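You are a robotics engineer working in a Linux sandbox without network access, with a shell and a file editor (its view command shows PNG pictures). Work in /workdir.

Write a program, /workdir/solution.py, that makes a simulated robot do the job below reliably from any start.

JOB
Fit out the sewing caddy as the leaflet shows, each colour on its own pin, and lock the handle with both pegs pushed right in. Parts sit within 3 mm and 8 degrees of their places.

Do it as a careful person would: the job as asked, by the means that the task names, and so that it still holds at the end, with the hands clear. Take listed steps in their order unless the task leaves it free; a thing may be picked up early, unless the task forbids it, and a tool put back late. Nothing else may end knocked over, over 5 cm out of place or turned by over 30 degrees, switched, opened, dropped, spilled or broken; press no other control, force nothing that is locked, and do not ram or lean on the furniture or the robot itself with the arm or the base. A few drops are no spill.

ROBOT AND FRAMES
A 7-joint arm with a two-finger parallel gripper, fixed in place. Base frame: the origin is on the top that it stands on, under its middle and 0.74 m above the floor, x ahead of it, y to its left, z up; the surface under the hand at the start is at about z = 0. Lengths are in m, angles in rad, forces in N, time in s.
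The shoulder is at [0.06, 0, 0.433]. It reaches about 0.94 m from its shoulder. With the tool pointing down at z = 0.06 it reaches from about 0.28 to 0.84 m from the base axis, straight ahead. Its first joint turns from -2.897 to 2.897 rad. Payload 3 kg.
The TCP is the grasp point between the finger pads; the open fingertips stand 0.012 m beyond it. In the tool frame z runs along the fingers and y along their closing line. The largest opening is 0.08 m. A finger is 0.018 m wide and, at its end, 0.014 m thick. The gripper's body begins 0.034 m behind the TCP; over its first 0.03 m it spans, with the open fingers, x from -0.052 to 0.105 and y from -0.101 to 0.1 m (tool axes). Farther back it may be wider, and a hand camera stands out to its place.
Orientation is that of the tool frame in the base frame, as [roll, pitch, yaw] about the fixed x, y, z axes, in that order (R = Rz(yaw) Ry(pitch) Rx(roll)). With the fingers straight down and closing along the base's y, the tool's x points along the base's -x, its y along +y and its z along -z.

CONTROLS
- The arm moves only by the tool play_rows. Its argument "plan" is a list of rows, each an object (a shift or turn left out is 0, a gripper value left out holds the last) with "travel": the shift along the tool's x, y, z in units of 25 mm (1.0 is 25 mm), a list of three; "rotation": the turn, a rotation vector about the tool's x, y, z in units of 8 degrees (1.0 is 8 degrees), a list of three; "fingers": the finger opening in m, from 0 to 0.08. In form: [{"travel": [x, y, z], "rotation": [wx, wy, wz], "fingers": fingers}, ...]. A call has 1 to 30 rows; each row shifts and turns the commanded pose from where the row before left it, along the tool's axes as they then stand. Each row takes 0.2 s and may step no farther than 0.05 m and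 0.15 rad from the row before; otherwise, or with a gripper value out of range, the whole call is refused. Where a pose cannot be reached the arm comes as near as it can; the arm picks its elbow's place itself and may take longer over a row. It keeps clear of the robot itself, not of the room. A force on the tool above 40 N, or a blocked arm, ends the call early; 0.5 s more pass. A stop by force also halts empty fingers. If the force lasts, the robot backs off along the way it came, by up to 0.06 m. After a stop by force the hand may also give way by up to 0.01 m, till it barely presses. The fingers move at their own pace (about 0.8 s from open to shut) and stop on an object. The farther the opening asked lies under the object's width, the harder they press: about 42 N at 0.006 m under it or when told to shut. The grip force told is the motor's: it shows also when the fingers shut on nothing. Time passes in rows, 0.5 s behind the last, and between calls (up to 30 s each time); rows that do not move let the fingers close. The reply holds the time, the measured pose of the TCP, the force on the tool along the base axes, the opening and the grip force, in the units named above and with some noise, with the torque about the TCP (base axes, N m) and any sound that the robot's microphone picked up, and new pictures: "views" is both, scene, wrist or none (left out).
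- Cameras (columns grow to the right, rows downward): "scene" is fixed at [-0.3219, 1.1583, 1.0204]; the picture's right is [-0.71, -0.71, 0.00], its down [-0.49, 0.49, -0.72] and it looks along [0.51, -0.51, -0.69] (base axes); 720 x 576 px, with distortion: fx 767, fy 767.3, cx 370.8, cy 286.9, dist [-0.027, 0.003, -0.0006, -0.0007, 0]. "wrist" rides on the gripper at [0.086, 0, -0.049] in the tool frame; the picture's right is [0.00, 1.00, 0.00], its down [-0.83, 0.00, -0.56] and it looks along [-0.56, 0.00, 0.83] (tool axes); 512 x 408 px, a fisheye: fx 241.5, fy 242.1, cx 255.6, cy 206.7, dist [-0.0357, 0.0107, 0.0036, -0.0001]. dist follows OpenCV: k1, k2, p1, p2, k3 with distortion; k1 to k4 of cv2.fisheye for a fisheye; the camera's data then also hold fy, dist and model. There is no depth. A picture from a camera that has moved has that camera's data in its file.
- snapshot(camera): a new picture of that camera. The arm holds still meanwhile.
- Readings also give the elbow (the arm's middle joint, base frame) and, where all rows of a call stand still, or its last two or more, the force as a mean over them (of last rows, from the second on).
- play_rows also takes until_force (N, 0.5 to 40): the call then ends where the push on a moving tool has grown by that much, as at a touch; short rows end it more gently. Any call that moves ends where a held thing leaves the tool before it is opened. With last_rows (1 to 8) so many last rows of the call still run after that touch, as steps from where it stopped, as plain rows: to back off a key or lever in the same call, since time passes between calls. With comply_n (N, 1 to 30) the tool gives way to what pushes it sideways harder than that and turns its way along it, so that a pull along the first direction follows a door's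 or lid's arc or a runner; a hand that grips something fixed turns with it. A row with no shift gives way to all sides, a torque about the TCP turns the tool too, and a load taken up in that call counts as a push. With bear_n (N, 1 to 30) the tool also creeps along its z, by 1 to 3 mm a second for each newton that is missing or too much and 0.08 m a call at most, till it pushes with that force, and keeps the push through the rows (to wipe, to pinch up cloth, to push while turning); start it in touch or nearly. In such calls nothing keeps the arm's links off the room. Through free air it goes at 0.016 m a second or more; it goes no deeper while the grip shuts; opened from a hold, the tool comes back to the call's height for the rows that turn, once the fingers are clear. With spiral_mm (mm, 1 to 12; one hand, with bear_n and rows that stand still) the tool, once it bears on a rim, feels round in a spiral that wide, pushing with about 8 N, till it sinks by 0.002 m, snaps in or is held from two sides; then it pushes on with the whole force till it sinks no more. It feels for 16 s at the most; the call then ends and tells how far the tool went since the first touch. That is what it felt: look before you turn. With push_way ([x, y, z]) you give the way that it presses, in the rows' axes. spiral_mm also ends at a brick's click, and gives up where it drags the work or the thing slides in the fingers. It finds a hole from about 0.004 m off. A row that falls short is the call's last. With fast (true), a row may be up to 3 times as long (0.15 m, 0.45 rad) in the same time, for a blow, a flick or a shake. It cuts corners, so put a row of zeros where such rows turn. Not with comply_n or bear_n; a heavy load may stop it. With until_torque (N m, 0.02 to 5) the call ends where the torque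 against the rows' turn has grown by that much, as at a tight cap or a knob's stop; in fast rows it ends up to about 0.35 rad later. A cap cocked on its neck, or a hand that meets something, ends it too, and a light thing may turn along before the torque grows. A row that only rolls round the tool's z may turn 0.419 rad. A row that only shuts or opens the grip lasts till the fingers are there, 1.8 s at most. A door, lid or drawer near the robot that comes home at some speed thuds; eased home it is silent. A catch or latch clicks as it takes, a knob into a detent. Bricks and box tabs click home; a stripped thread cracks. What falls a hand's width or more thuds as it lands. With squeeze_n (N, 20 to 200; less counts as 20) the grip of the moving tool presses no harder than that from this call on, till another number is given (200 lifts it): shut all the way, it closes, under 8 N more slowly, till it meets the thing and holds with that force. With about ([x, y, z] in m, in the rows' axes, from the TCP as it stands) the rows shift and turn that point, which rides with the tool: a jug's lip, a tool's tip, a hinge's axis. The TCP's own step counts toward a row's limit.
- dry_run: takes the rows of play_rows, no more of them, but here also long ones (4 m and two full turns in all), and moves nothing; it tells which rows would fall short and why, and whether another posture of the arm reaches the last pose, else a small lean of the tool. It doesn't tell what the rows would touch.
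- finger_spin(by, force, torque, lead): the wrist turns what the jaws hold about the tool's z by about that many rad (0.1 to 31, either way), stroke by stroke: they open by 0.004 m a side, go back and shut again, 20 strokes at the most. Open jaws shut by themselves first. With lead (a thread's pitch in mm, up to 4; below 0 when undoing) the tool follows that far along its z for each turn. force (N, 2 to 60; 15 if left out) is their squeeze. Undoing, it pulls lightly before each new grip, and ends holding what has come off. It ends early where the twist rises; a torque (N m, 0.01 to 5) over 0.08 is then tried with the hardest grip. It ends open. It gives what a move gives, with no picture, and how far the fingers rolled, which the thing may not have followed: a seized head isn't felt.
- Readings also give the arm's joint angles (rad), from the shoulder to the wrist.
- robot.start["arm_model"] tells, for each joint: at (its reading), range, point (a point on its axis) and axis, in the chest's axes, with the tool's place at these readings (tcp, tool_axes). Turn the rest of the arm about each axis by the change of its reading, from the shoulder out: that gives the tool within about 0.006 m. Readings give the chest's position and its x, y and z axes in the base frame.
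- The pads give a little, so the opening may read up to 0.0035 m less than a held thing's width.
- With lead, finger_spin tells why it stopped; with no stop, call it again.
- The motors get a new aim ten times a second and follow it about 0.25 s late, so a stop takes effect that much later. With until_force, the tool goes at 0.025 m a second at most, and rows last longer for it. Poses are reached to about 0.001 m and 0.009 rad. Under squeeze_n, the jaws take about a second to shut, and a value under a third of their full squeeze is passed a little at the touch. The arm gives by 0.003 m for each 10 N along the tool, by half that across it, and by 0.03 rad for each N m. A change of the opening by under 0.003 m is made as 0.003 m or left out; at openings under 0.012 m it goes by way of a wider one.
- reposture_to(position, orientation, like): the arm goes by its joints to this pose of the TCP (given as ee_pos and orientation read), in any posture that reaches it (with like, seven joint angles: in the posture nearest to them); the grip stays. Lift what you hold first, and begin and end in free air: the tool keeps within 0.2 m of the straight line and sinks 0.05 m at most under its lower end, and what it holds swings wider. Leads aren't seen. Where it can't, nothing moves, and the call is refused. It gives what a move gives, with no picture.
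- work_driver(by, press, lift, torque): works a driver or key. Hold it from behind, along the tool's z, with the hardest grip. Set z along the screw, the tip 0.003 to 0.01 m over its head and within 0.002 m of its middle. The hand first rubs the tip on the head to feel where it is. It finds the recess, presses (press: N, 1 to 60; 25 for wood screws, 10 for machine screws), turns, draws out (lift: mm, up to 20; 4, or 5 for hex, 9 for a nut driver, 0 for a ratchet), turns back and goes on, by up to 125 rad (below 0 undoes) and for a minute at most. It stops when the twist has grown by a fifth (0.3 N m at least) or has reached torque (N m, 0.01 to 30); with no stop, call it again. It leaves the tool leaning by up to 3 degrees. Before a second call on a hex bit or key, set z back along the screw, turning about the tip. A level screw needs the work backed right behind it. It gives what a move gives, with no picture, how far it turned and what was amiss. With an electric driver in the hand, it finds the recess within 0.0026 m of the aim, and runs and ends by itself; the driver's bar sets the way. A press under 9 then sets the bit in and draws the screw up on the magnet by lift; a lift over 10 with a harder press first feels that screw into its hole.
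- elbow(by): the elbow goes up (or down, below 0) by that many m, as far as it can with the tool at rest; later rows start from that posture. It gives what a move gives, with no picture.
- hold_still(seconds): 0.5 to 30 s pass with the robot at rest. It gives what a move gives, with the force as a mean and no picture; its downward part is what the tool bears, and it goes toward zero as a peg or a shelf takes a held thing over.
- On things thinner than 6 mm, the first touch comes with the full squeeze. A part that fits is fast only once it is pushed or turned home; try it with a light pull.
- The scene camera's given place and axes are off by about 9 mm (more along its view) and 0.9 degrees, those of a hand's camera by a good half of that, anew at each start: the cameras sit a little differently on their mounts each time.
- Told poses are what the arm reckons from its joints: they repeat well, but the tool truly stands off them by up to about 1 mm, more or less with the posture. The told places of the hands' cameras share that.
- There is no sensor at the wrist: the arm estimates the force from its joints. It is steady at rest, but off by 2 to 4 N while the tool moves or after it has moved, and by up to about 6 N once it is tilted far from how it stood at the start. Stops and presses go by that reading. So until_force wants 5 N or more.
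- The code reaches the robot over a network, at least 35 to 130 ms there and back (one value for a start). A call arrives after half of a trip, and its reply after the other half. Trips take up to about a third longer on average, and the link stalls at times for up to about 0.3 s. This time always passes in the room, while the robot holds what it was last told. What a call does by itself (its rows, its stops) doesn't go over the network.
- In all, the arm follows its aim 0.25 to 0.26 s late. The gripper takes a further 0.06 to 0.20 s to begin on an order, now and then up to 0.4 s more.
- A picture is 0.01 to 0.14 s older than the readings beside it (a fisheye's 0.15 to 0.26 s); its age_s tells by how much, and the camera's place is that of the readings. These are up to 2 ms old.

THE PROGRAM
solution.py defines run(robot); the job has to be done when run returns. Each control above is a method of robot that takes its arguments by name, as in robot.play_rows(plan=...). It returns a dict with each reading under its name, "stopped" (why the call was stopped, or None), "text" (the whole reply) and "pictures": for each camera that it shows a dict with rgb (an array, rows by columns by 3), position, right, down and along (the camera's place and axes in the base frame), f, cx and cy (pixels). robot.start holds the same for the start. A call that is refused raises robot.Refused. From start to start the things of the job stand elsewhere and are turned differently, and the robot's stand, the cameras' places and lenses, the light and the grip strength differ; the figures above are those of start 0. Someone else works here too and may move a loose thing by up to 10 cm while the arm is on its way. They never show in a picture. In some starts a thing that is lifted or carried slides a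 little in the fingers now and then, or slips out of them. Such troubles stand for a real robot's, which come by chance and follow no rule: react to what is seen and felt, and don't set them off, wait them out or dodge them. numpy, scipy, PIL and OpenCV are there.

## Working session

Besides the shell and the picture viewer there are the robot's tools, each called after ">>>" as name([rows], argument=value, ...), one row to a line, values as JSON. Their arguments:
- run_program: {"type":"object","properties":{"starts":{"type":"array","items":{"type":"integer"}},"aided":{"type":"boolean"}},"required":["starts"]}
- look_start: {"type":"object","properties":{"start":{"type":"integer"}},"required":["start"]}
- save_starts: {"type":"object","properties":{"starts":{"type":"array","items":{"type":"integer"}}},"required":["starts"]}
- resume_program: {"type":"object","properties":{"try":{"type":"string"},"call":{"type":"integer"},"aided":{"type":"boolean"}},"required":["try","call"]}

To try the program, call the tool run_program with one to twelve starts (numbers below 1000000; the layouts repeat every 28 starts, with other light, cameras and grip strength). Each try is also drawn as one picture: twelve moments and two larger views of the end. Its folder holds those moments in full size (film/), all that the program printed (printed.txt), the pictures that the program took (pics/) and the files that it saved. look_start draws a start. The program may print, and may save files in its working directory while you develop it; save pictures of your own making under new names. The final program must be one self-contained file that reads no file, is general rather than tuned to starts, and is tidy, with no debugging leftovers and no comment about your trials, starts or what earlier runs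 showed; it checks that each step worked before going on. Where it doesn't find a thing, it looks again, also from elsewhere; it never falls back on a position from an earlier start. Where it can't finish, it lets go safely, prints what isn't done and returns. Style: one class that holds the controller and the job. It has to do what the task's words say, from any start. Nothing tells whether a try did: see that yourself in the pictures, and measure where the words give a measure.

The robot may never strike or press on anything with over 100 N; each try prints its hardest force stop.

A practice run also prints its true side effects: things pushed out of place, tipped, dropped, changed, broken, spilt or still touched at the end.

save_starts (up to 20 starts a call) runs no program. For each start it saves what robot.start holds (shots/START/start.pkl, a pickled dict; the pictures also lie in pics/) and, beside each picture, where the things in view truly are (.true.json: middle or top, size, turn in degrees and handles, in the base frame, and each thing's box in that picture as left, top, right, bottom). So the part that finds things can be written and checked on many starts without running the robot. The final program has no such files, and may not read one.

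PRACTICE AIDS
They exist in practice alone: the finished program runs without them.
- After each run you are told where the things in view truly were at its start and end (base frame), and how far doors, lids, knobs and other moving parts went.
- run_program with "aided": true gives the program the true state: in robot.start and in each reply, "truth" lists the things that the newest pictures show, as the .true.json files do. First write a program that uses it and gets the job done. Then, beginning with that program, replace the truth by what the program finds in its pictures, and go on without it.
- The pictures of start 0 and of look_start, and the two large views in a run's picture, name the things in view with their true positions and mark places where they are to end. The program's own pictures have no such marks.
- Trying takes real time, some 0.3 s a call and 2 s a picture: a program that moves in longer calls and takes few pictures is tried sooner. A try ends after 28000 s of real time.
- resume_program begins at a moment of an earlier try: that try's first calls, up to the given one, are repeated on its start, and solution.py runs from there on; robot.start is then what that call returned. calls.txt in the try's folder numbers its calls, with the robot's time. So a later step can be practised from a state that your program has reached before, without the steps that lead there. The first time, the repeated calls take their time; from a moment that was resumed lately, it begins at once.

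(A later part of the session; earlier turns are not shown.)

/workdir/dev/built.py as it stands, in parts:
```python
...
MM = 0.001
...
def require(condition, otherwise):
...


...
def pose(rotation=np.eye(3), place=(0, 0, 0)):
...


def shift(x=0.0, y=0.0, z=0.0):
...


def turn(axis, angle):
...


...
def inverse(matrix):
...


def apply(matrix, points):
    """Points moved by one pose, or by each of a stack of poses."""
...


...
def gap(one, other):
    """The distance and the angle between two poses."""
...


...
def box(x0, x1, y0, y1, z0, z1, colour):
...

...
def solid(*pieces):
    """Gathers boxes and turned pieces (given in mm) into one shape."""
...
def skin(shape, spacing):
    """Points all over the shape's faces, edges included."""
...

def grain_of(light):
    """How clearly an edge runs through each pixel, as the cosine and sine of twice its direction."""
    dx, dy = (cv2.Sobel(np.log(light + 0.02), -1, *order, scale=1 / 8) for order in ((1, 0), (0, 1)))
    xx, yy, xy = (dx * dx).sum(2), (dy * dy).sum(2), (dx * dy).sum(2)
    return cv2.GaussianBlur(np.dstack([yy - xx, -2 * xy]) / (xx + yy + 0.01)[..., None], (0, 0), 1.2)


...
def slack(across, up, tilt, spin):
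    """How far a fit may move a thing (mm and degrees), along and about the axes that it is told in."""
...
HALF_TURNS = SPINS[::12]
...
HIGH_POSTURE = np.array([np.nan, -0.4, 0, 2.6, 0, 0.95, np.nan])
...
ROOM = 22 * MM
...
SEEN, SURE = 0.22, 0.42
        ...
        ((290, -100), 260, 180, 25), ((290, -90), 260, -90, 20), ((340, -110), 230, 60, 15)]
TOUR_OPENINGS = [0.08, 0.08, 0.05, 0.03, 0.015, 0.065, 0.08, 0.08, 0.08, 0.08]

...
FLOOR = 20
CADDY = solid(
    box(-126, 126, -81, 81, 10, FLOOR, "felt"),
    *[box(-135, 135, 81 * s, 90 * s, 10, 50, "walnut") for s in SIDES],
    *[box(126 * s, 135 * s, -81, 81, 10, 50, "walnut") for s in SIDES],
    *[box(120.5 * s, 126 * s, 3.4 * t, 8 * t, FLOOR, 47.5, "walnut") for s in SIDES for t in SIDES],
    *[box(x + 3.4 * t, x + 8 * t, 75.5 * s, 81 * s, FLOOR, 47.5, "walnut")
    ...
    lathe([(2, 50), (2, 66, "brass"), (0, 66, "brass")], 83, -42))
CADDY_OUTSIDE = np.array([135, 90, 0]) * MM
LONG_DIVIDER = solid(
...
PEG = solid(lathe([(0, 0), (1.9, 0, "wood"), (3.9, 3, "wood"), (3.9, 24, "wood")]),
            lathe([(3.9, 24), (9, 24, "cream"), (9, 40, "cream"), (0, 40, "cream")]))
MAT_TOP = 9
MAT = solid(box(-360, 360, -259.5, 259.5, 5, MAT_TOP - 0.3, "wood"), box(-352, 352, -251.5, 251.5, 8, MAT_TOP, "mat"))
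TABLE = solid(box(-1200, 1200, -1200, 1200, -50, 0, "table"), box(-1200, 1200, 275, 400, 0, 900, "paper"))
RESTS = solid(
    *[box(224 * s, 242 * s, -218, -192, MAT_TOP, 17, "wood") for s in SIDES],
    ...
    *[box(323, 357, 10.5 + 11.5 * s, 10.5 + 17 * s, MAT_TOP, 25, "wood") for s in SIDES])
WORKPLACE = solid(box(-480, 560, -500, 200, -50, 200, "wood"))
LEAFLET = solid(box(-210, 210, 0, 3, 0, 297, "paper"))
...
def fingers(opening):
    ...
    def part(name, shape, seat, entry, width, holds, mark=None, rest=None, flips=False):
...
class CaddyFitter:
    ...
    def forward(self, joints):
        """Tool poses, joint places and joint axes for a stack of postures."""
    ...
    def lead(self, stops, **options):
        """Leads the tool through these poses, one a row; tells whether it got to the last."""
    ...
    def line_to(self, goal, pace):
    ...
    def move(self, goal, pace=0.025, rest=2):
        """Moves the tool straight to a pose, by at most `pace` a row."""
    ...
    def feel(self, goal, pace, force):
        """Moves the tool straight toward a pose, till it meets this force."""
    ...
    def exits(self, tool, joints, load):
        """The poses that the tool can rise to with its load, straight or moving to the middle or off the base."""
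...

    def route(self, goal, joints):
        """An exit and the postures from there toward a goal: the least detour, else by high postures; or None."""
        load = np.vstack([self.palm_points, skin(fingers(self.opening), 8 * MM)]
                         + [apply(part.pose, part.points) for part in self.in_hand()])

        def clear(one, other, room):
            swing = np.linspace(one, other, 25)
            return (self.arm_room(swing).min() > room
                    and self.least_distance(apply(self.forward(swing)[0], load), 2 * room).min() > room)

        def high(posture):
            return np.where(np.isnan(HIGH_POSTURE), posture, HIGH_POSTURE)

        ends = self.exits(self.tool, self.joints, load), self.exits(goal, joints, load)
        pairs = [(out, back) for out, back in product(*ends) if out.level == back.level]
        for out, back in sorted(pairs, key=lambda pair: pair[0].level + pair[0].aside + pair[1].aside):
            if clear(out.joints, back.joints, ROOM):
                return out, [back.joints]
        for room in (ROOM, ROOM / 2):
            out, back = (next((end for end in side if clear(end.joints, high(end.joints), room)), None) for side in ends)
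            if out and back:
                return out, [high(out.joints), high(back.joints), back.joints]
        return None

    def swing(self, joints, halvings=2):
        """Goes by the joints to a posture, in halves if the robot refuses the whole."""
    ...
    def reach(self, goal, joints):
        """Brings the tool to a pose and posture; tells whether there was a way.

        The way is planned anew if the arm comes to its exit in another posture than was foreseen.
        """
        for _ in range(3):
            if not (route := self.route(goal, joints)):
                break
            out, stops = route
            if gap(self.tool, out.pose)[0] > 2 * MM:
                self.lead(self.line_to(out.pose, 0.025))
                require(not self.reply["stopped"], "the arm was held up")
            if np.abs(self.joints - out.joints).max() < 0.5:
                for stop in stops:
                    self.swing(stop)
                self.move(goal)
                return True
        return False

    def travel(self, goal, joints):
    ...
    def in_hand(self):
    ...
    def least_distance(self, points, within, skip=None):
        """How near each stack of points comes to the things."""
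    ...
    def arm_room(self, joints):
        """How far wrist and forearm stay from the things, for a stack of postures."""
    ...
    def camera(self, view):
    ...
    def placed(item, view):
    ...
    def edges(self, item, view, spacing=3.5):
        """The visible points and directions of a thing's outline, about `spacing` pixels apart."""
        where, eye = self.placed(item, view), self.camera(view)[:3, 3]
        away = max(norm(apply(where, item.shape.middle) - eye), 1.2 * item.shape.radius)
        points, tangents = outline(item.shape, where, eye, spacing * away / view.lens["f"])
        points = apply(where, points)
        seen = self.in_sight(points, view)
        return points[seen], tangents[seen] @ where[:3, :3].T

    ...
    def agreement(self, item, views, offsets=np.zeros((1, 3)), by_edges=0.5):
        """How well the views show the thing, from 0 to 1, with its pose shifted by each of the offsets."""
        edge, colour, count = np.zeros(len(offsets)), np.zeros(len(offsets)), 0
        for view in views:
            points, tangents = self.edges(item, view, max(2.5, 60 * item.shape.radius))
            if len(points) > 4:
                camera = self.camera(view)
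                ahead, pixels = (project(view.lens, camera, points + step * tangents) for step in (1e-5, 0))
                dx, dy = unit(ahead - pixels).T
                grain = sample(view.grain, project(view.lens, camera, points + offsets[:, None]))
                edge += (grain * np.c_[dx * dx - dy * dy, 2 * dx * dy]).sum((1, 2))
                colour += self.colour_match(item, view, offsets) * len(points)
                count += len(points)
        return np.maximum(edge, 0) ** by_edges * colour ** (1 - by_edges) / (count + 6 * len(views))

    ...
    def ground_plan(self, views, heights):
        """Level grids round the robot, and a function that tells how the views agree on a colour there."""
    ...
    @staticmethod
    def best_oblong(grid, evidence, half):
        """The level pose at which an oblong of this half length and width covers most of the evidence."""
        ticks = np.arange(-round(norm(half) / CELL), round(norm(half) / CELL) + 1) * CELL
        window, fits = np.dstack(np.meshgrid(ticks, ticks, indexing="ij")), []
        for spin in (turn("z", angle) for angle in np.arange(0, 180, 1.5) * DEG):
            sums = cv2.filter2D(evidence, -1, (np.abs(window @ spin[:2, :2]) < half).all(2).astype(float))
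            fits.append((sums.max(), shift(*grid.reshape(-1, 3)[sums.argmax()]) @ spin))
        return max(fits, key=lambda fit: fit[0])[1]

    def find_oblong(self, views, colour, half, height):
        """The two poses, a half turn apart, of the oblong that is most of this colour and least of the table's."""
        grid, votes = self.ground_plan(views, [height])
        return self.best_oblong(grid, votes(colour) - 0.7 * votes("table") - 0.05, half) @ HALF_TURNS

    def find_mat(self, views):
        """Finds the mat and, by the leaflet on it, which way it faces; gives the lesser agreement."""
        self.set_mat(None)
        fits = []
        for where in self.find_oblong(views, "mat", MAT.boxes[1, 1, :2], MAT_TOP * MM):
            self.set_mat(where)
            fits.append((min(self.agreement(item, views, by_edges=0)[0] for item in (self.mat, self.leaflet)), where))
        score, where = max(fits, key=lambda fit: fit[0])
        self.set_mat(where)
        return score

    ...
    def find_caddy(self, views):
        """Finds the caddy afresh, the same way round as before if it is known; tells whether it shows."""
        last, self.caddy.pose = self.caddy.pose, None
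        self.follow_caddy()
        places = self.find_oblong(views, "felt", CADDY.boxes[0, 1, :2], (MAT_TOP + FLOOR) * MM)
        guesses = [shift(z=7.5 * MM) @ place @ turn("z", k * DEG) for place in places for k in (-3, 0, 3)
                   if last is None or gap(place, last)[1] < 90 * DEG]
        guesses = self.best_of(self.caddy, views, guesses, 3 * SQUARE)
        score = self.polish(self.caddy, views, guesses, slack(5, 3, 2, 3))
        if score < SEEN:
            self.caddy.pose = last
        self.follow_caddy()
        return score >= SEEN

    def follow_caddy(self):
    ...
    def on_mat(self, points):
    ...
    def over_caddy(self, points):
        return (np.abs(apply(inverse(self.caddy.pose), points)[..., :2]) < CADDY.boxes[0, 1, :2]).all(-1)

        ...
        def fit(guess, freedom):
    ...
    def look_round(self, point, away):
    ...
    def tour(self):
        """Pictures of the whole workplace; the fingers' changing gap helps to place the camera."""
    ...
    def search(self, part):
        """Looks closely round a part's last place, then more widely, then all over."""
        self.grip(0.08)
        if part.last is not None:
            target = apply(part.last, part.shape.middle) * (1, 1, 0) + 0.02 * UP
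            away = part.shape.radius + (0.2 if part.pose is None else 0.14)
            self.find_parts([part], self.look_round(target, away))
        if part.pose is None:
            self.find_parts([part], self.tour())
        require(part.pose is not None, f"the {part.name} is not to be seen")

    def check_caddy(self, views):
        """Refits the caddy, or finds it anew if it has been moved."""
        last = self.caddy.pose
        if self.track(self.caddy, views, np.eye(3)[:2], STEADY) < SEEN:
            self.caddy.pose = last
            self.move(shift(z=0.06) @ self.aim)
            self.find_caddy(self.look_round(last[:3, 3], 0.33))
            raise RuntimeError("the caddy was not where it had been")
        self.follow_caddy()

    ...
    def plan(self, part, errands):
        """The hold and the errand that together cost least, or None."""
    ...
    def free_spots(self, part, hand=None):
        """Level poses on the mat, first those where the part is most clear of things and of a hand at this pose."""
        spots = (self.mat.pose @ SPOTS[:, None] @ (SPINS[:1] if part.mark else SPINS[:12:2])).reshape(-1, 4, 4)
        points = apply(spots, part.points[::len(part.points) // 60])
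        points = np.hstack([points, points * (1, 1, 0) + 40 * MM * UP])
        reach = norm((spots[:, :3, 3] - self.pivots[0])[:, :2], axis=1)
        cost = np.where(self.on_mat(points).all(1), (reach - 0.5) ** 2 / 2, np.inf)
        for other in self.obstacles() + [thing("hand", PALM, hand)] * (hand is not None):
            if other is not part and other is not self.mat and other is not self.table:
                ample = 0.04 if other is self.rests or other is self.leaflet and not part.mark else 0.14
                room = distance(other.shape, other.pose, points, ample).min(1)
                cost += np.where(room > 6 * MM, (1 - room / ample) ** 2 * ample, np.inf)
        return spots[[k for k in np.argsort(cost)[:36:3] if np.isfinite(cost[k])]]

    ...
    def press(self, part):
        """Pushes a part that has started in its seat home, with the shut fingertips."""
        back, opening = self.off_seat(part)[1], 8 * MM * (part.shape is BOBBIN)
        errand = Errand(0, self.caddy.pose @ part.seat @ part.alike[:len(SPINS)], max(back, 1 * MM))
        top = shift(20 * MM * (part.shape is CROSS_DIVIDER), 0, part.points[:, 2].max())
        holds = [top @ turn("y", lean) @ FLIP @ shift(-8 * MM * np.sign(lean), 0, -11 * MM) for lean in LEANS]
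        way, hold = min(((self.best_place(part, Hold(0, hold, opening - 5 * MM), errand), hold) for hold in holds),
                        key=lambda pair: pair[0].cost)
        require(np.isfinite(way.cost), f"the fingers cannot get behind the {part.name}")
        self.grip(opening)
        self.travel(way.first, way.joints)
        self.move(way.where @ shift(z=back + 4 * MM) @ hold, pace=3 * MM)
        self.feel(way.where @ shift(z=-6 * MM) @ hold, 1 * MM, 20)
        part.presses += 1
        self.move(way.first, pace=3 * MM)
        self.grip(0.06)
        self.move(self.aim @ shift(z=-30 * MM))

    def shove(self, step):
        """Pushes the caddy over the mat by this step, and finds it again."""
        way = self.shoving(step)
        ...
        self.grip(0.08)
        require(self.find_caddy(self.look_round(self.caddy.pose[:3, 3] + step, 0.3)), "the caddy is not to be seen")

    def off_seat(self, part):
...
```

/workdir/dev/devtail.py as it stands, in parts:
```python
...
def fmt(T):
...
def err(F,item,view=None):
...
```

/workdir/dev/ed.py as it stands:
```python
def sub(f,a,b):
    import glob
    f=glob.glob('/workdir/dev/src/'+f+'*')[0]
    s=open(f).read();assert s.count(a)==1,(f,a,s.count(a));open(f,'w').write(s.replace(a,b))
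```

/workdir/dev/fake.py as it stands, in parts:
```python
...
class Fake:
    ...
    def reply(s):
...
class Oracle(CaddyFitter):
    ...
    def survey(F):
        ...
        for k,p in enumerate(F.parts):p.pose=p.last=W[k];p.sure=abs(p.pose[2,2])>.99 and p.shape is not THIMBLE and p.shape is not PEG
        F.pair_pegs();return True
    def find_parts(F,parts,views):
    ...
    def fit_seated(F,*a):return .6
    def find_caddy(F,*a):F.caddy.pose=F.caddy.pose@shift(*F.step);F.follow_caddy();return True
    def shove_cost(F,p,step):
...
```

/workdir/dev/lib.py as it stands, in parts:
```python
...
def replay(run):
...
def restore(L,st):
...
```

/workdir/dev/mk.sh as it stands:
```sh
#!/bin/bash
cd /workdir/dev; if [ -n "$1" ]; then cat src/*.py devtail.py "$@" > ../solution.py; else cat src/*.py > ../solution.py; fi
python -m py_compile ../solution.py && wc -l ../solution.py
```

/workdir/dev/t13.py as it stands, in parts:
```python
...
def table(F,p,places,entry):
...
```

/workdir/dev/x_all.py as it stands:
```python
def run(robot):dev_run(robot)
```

```bash
cd /workdir/dev; python - <<'E'
from ed import sub
# routing
sub('30_','''    def route(self, goal, joints):
        """An exit and the postures from there toward a goal: the least detour, else by high postures; or None."""
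        load = np.vstack([self.palm_points, skin(fingers(self.opening), 8 * MM)]
                         + [apply(part.pose, part.points) for part in self.in_hand()])

        def clear(one, other, room):
            swing = np.linspace(one, other, 25)
            return (self.arm_room(swing).min() > room
                    and self.least_distance(apply(self.forward(swing)[0], load), 2 * room).min() > room)

        def high(posture):
            return np.where(np.isnan(HIGH_POSTURE), posture, HIGH_POSTURE)

        ends = self.exits(self.tool, self.joints, load), self.exits(goal, joints, load)
        pairs = [(out, back) for out, back in product(*ends) if out.level == back.level]
        for out, back in sorted(pairs, key=lambda pair: pair[0].level + pair[0].aside + pair[1].aside):
            if clear(out.joints, back.joints, ROOM):
                return out, [back.joints]
        for room in (ROOM, ROOM / 2):
            out, back = (next((end for end in side if clear(end.joints, high(end.joints), room)), None) for side in ends)
            if out and back:
                return out, [high(out.joints), high(back.joints), back.joints]
        return None

    def swing(self, joints, halvings=2):''','''    def clear(self, one, other, load, room):
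        """Whether the arm and its load keep this much room as the joints go from one posture to the other."""
        swing = np.linspace(one, other, 25)
        return (self.arm_room(swing).min() > room
                and self.least_distance(apply(self.forward(swing)[0], load), 2 * room).min() > room)

    def route(self, goal, joints, load):
        """An exit and the postures from there toward a goal: the least detour, else by high postures; or None."""
        def high(end):
            return np.where(np.isnan(HIGH_POSTURE), end.joints, HIGH_POSTURE)

        ends = self.exits(self.tool, self.joints, load), self.exits(goal, joints, load)
        pairs = [(out, back) for out, back in product(*ends) if out.level == back.level]
        for out, back in sorted(pairs, key=lambda pair: pair[0].level + pair[0].aside + pair[1].aside):
            if self.clear(out.joints, back.joints, load, ROOM):
                return out, [back.joints]
        for room in (ROOM, ROOM / 2):
            out, back = (next((end for end in side if self.clear(end.joints, high(end), load, room)), None)
                         for side in ends)
            if out and back:
                return out, [high(out), high(back), back.joints]
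        return None

    def swing(self, joints, halvings=3):''')
sub('30_','''        The way is planned anew if the arm comes to its exit in another posture than was foreseen.
        """
        for _ in range(3):
            if not (route := self.route(goal, joints)):
                break
            out, stops = route
            if gap(self.tool, out.pose)[0] > 2 * MM:
                self.lead(self.line_to(out.pose, 0.025))
                require(not self.reply["stopped"], "the arm was held up")
            if np.abs(self.joints - out.joints).max() < 0.5:
                for stop in stops:
                    self.swing(stop)
                self.move(goal)
                return True
        return False
''','''        If the arm comes to its exit in another posture than was foreseen, that is made good or the way planned anew.
        """
        load = np.vstack([self.palm_points, skin(fingers(self.opening), 8 * MM)]
                         + [apply(part.pose, part.points) for part in self.in_hand()])
        for _ in range(4):
            if not (route := self.route(goal, joints, load)):
                break
            out, stops = route
            if gap(self.tool, out.pose)[0] > 2 * MM:
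                self.lead(self.line_to(out.pose, 0.025))
                require(not self.reply["stopped"], "the arm was held up")
            for detour in ([], [out.joints]):
                if self.clear(self.joints, (detour + stops)[0], load, 0.4 * ROOM):
                    for stop in detour + stops:
                        self.swing(stop)
                    self.move(goal)
                    return True
        return False
''')
# room
sub('20_','''TABLE = solid(box(-1200, 1200, -1200, 1200, -50, 0, "table"), box(-1200, 1200, 275, 400, 0, 900, "paper"))''',
'''TABLE = solid(box(-1200, 1200, -1200, 1200, -50, 0, "table"),
              box(-1200, 1200, 275, 400, 0, 900, "paper"), box(740, 900, -1200, 275, 0, 900, "paper"))''')
sub('20_','box(-480, 560, -500, 200, -50, 200, "wood")','box(-480, 725, -520, 250, -50, 200, "wood")')
sub('15_','''TOUR_OPENINGS =''','''OUTSKIRTS = np.array([(480, -60, 20), (60, -380, 20), (-260, -380, 20), (0, -140, 20), (400, 150, 20)]) * MM
TOUR_OPENINGS =''')
sub('45_','''        """Looks closely round a part's last place, then more widely, then all over."""''','''        """Looks round a part's last place, then over the mat, then round the rest of the table."""''')
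sub('45_','''            self.find_parts([part], self.tour())
''','''            self.find_parts([part], self.tour())
        for place in apply(self.mat.pose, OUTSKIRTS):
            if part.pose is None:
                self.find_parts([part], self.look_round(place, 0.27))
''')
sub('42_','''/ (count + 6 * len(views))''','''/ (count + 6 * len(views) + 1)''')
sub('45_','''            self.move(shift(z=0.06) @ self.aim)
            self.find_caddy''','''            self.move(shift(z=max(0.2 - self.aim[2, 3], 0.03)) @ self.aim)
            self.find_caddy''')
# caddy
sub('42_','''    def best_oblong(grid, evidence, half):
        """The level pose at which an oblong of this half length and width covers most of the evidence."""''','''    def best_oblong(grid, evidence, half, hollow=(0, 0)):
        """The level pose at which an oblong of this half length and width, less a hollow, covers most evidence."""''')
sub('42_','''            sums = cv2.filter2D(evidence, -1, (np.abs(window @ spin[:2, :2]) < half).all(2).astype(float))
''','''            outer, inner = ((np.abs(window @ spin[:2, :2]) < size).all(2).astype(float) for size in (half, hollow))
            sums = cv2.filter2D(evidence, -1, outer - inner)
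''')
sub('42_','''    def find_oblong(self, views, colour, half, height):
        """The two poses, a half turn apart, of the oblong that is most of this colour and least of the table's."""
        grid, votes = self.ground_plan(views, [height])
        return self.best_oblong(grid, votes(colour) - 0.7 * votes("table") - 0.05, half) @ HALF_TURNS

''','')
sub('42_','''        fits = []
        for where in self.find_oblong(views, "mat", MAT.boxes[1, 1, :2], MAT_TOP * MM):''','''        grid, votes = self.ground_plan(views, [MAT_TOP * MM])
        evidence, fits = votes("mat") - 0.7 * votes("table") - 0.05, []
        for where in self.best_oblong(grid, evidence, MAT.boxes[1, 1, :2]) @ HALF_TURNS:''')
sub('42_','''        """Finds the caddy afresh, the same way round as before if it is known; tells whether it shows."""''','''        """Finds the caddy afresh by its rim, the same way round as before if it is known; tells whether it shows."""''')
sub('42_','''        places = self.find_oblong(views, "felt", CADDY.boxes[0, 1, :2], (MAT_TOP + FLOOR) * MM)
''','''        grid, votes = self.ground_plan(views, [MAT_TOP * MM + CADDY_OUTSIDE[2] - 3 * MM])
        places = self.best_oblong(grid, ridges(votes("walnut")), CADDY_OUTSIDE[:2], CADDY_INSIDE) @ HALF_TURNS
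''')
sub('20_','''CADDY_OUTSIDE = np.array([135, 90, 0]) * MM''','''CADDY_OUTSIDE, CADDY_INSIDE = np.array([135, 90, 50]) * MM, np.array([126, 81]) * MM''')
sub('42_','''[..., :2]) < CADDY.boxes[0, 1, :2])''','''[..., :2]) < CADDY_INSIDE)''')
sub('12_','''def grain_of(''','''def ridges(plan):
    """What stands out as narrow in a ground plan."""
    return plan - cv2.GaussianBlur(plan, (0, 0), 2.5)


def grain_of(''')
sub('40_','''        where, eye = self.placed(item, view), self.camera(view)[:3, 3]
''','''        if item is self.caddy:
            self.follow_caddy()
        where, eye = self.placed(item, view), self.camera(view)[:3, 3]
''')
sub('60_','''        require(self.find_caddy(self.look_round(self.caddy.pose[:3, 3] + step, 0.3)), "the caddy is not to be seen")
''','''        self.caddy.pose = shift(*step) @ self.caddy.pose
        self.follow_caddy()
        require(self.find_caddy(self.look_round(self.caddy.pose[:3, 3], 0.32)), "the caddy is not to be seen")
''')
# press
sub('60_','''        """Pushes a part that has started in its seat home, with the shut fingertips."""''','''        """Pushes a part that has started in its seat home, with the shut fingertips.

        The push from above reaches well past the seat, as a caddy that overhangs the mat rocks away.
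        """''')
sub('60_','''        self.feel(way.where @ shift(z=-6 * MM) @ hold, 1 * MM, 20)
''','''        self.feel(way.where @ shift(z=-(6 if part.shape is PEG else 16) * MM) @ hold, 1 * MM, 18 + 6 * bool(part.presses))
''')
sub('50_','''        cost = np.where(self.on_mat(points).all(1), (reach - 0.5) ** 2 / 2, np.inf)
''','''        way = norm(spots[:, :3, 3] - (self.tool if part.held else part.pose)[:3, 3], axis=1)
        cost = np.where(self.on_mat(points).all(1), (reach - 0.5) ** 2 / 2 + way / 16, np.inf)
''')
s=open('fake.py').read()
s=s.replace("F.caddy.pose=F.caddy.pose@shift(*F.step);F.follow_caddy();return True","return True")
open('fake.py','w').write(s)
E
cat > t79.py <<'E'
"""find_caddy on all logged surveys and inspections"""
from lib import *
for d in sorted(glob.glob('/workdir/runs/02[4-9]_start*')):
    run=d.split('/')[-1].replace('start','')
    try:L,S=replay(run)
    except Exception:continue
    if L[0][0]!='start' or len(L)>1 and L[1][0]=='resume':continue
    ks=[k for k,s in enumerate(S) if s['tag']=='caddy']+[k for k,s in enumerate(S) if s['tag']=='track' and s['items']==[4] and len(s['views'])>2]
    out=[]
    for k in ks:
        F,V,_=restore(L,S[k]);C=F.caddy.pose
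        if k==ks[0]:F.caddy.pose=None
        ok=F.find_caddy(V);out.append('%d:%s %.2f %s'%(sum(p.fitted is not None for p in F.parts),ok,F.agreement(F.caddy,V)[0],fmt(inverse(C)@F.caddy.pose)[[0,1,2,5]].round(1)) if F.caddy.pose is not None else 'NONE')
    print(run,' | '.join(out),flush=True)
E
OMP_NUM_THREADS=1 timeout 560 python t79.py
```

```text
024_59 0:True 0.57 [-0. -0.  0. -0.]
024_64 0:True 0.58 [ 0.   0.2  0.1 -0.2]
024_65 0:True 0.58 [ 0.4 -0.   0.2 -0.3]
024_69 0:True 0.57 [-0.  -0.   0.   0.1]
024_74 0:True 0.57 [ 0.  -0.  -0.1 -0. ]
024_75 0:True 0.60 [-0.1  0.  -0.  -0.1]
024_76 0:True 0.57 [-0.1 -0.2  0.1  0. ]
027_21 0:True 0.57 [-0.  0.  0.  0.]
027_22 0:True 0.56 [-0.   0.1  0.1 -0.2] | 13:True 0.49 [-0.   0.  -0.1 -0. ] | 16:True 0.46 [ 0.  -0.1 -0.1 -0. ]
027_24 0:True 0.57 [-0.1  0.   0.2  0. ]
027_25 0:True 0.58 [ 0. -0. -0.  0.] | 13:True 0.48 [-0.  0. -0. -0.] | 16:True 0.47 [-0.  -0.1  0.  -0. ] | 16:True 0.47 [-0. -0. -0. -0.] | 16:True 0.47 [-0.  0. -0. -0.]
027_26 0:True 0.57 [-0.1  0.2  0.1  0.2]
027_27 0:True 0.58 [ 0.  0. -0. -0.]
028_203 0:True 0.58 [ 0.  0.  0. -0.]
028_208 0:True 0.58 [ 0.   0.4 -0.2  0.2]
028_216 0:True 0.59 [-0.4 -0.6  0.3  0.4] | 14:True 0.45 [-0.1 42.1 -0.2  0.5] | 13:True 0.48 [ 0.   0.  -0.2 -0. ]
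028_222 0:True 0.56 [-0.2 -1.2  0.8  0.6] | 13:True 0.47 [ 0.   0.1 -0.1 -0. ] | 16:True 0.44 [ 0.1 -0.  -0.1  0. ]
```

```bash
cd /workdir/dev; python - <<'E'
from ed import sub
sub('42_','''        """Finds a divider or the handle where it last was or, at first, in its rest; failing that, anywhere."""''',
'''        """Finds a divider or the handle standing in its rest or under its last place; failing that, anywhere."""''')
sub('42_','''        fits = [fit(self.mat.pose @ part.rest if part.last is None else part.last, slack(2, 0.5, 1, 2))]
        if fits[0][0] < SURE:
''','''        guesses = [self.mat.pose @ part.rest]
        if part.last is not None:
            guesses.append(shift(*part.last[:2, 3], MAT_TOP * MM) @ turn("z", np.arctan2(*part.last[1::-1, 0])))
        fits = [fit(guess, slack(2, 0.5, 1, 2)) for guess in guesses]
        if max(score for score, _ in fits) < SURE:
''')
sub('42_','''            ridges = evidence - cv2.GaussianBlur(evidence, (0, 0), 2.5)
            where = self.best_oblong(grid, ridges, (part.points[:, 0].max(), 5 * MM))''','''            where = self.best_oblong(grid, ridges(evidence), (part.points[:, 0].max(), 5 * MM))''')
E
cat > t80.py <<'E'
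"""redo find_parts at states: t80.py RUN "[states]" """
from lib import *
L,S=replay(sys.argv[1])
for k in eval(sys.argv[2]):
    F,V,items=restore(L,S[k]);P,_,_=restore(L,S[k-1])
    for p,q in zip(F.parts,P.parts):p.last=q.last
    t0=time.time();F.find_parts(items,V)
    print(k,[(p.name,'%.2f'%(F.agreement(p,V)[0] if p.pose is not None else 0),err(F,p)) for p in items],'%.0fs'%(time.time()-t0))
E
export OMP_NUM_THREADS=1; python t80.py 028_203 "[8,152]"; grep -B5 slipped ../runs/027_start21/trace.txt | cut -c1-140; timeout 500 python fake.py "[26]"; ./mk.sh x_all.py
```

```text
8 [('long divider', '0.51', 'err[-0.43 -0.06 -0.2 ] tilt 1/0 dyaw -0.3')] 2s
152 [('thimble', '0.34', 'err[-108.38 -108.56   -1.01] tilt 96/92')] 7s
  take needle case #324 t725 s126
    track needle case  0.44 err[-0.6  0.  -0.2] tilt 0/0 s127
    width 22.2 force 30.7
  insert needle case #332 t748 s128
      #334 reposture_to the held thing left the tool; the commanded pose is now the measured o  F [-0.2, 1.5, -0.1]
    LOSE needle case slipped out of the fingers #334 t753 s129
26 fitted 16 calls 531 looks 116 t 957 cpu 251 | handle 0+0.6(t20)+0.4+e7; DOWN [-20  15] t0; thimble 1+2.2(t22)+2.9+e10; DOWN [236 -47] t22 |  | The caddy is fitted out and its handle locked.
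1701 ../solution.py
```

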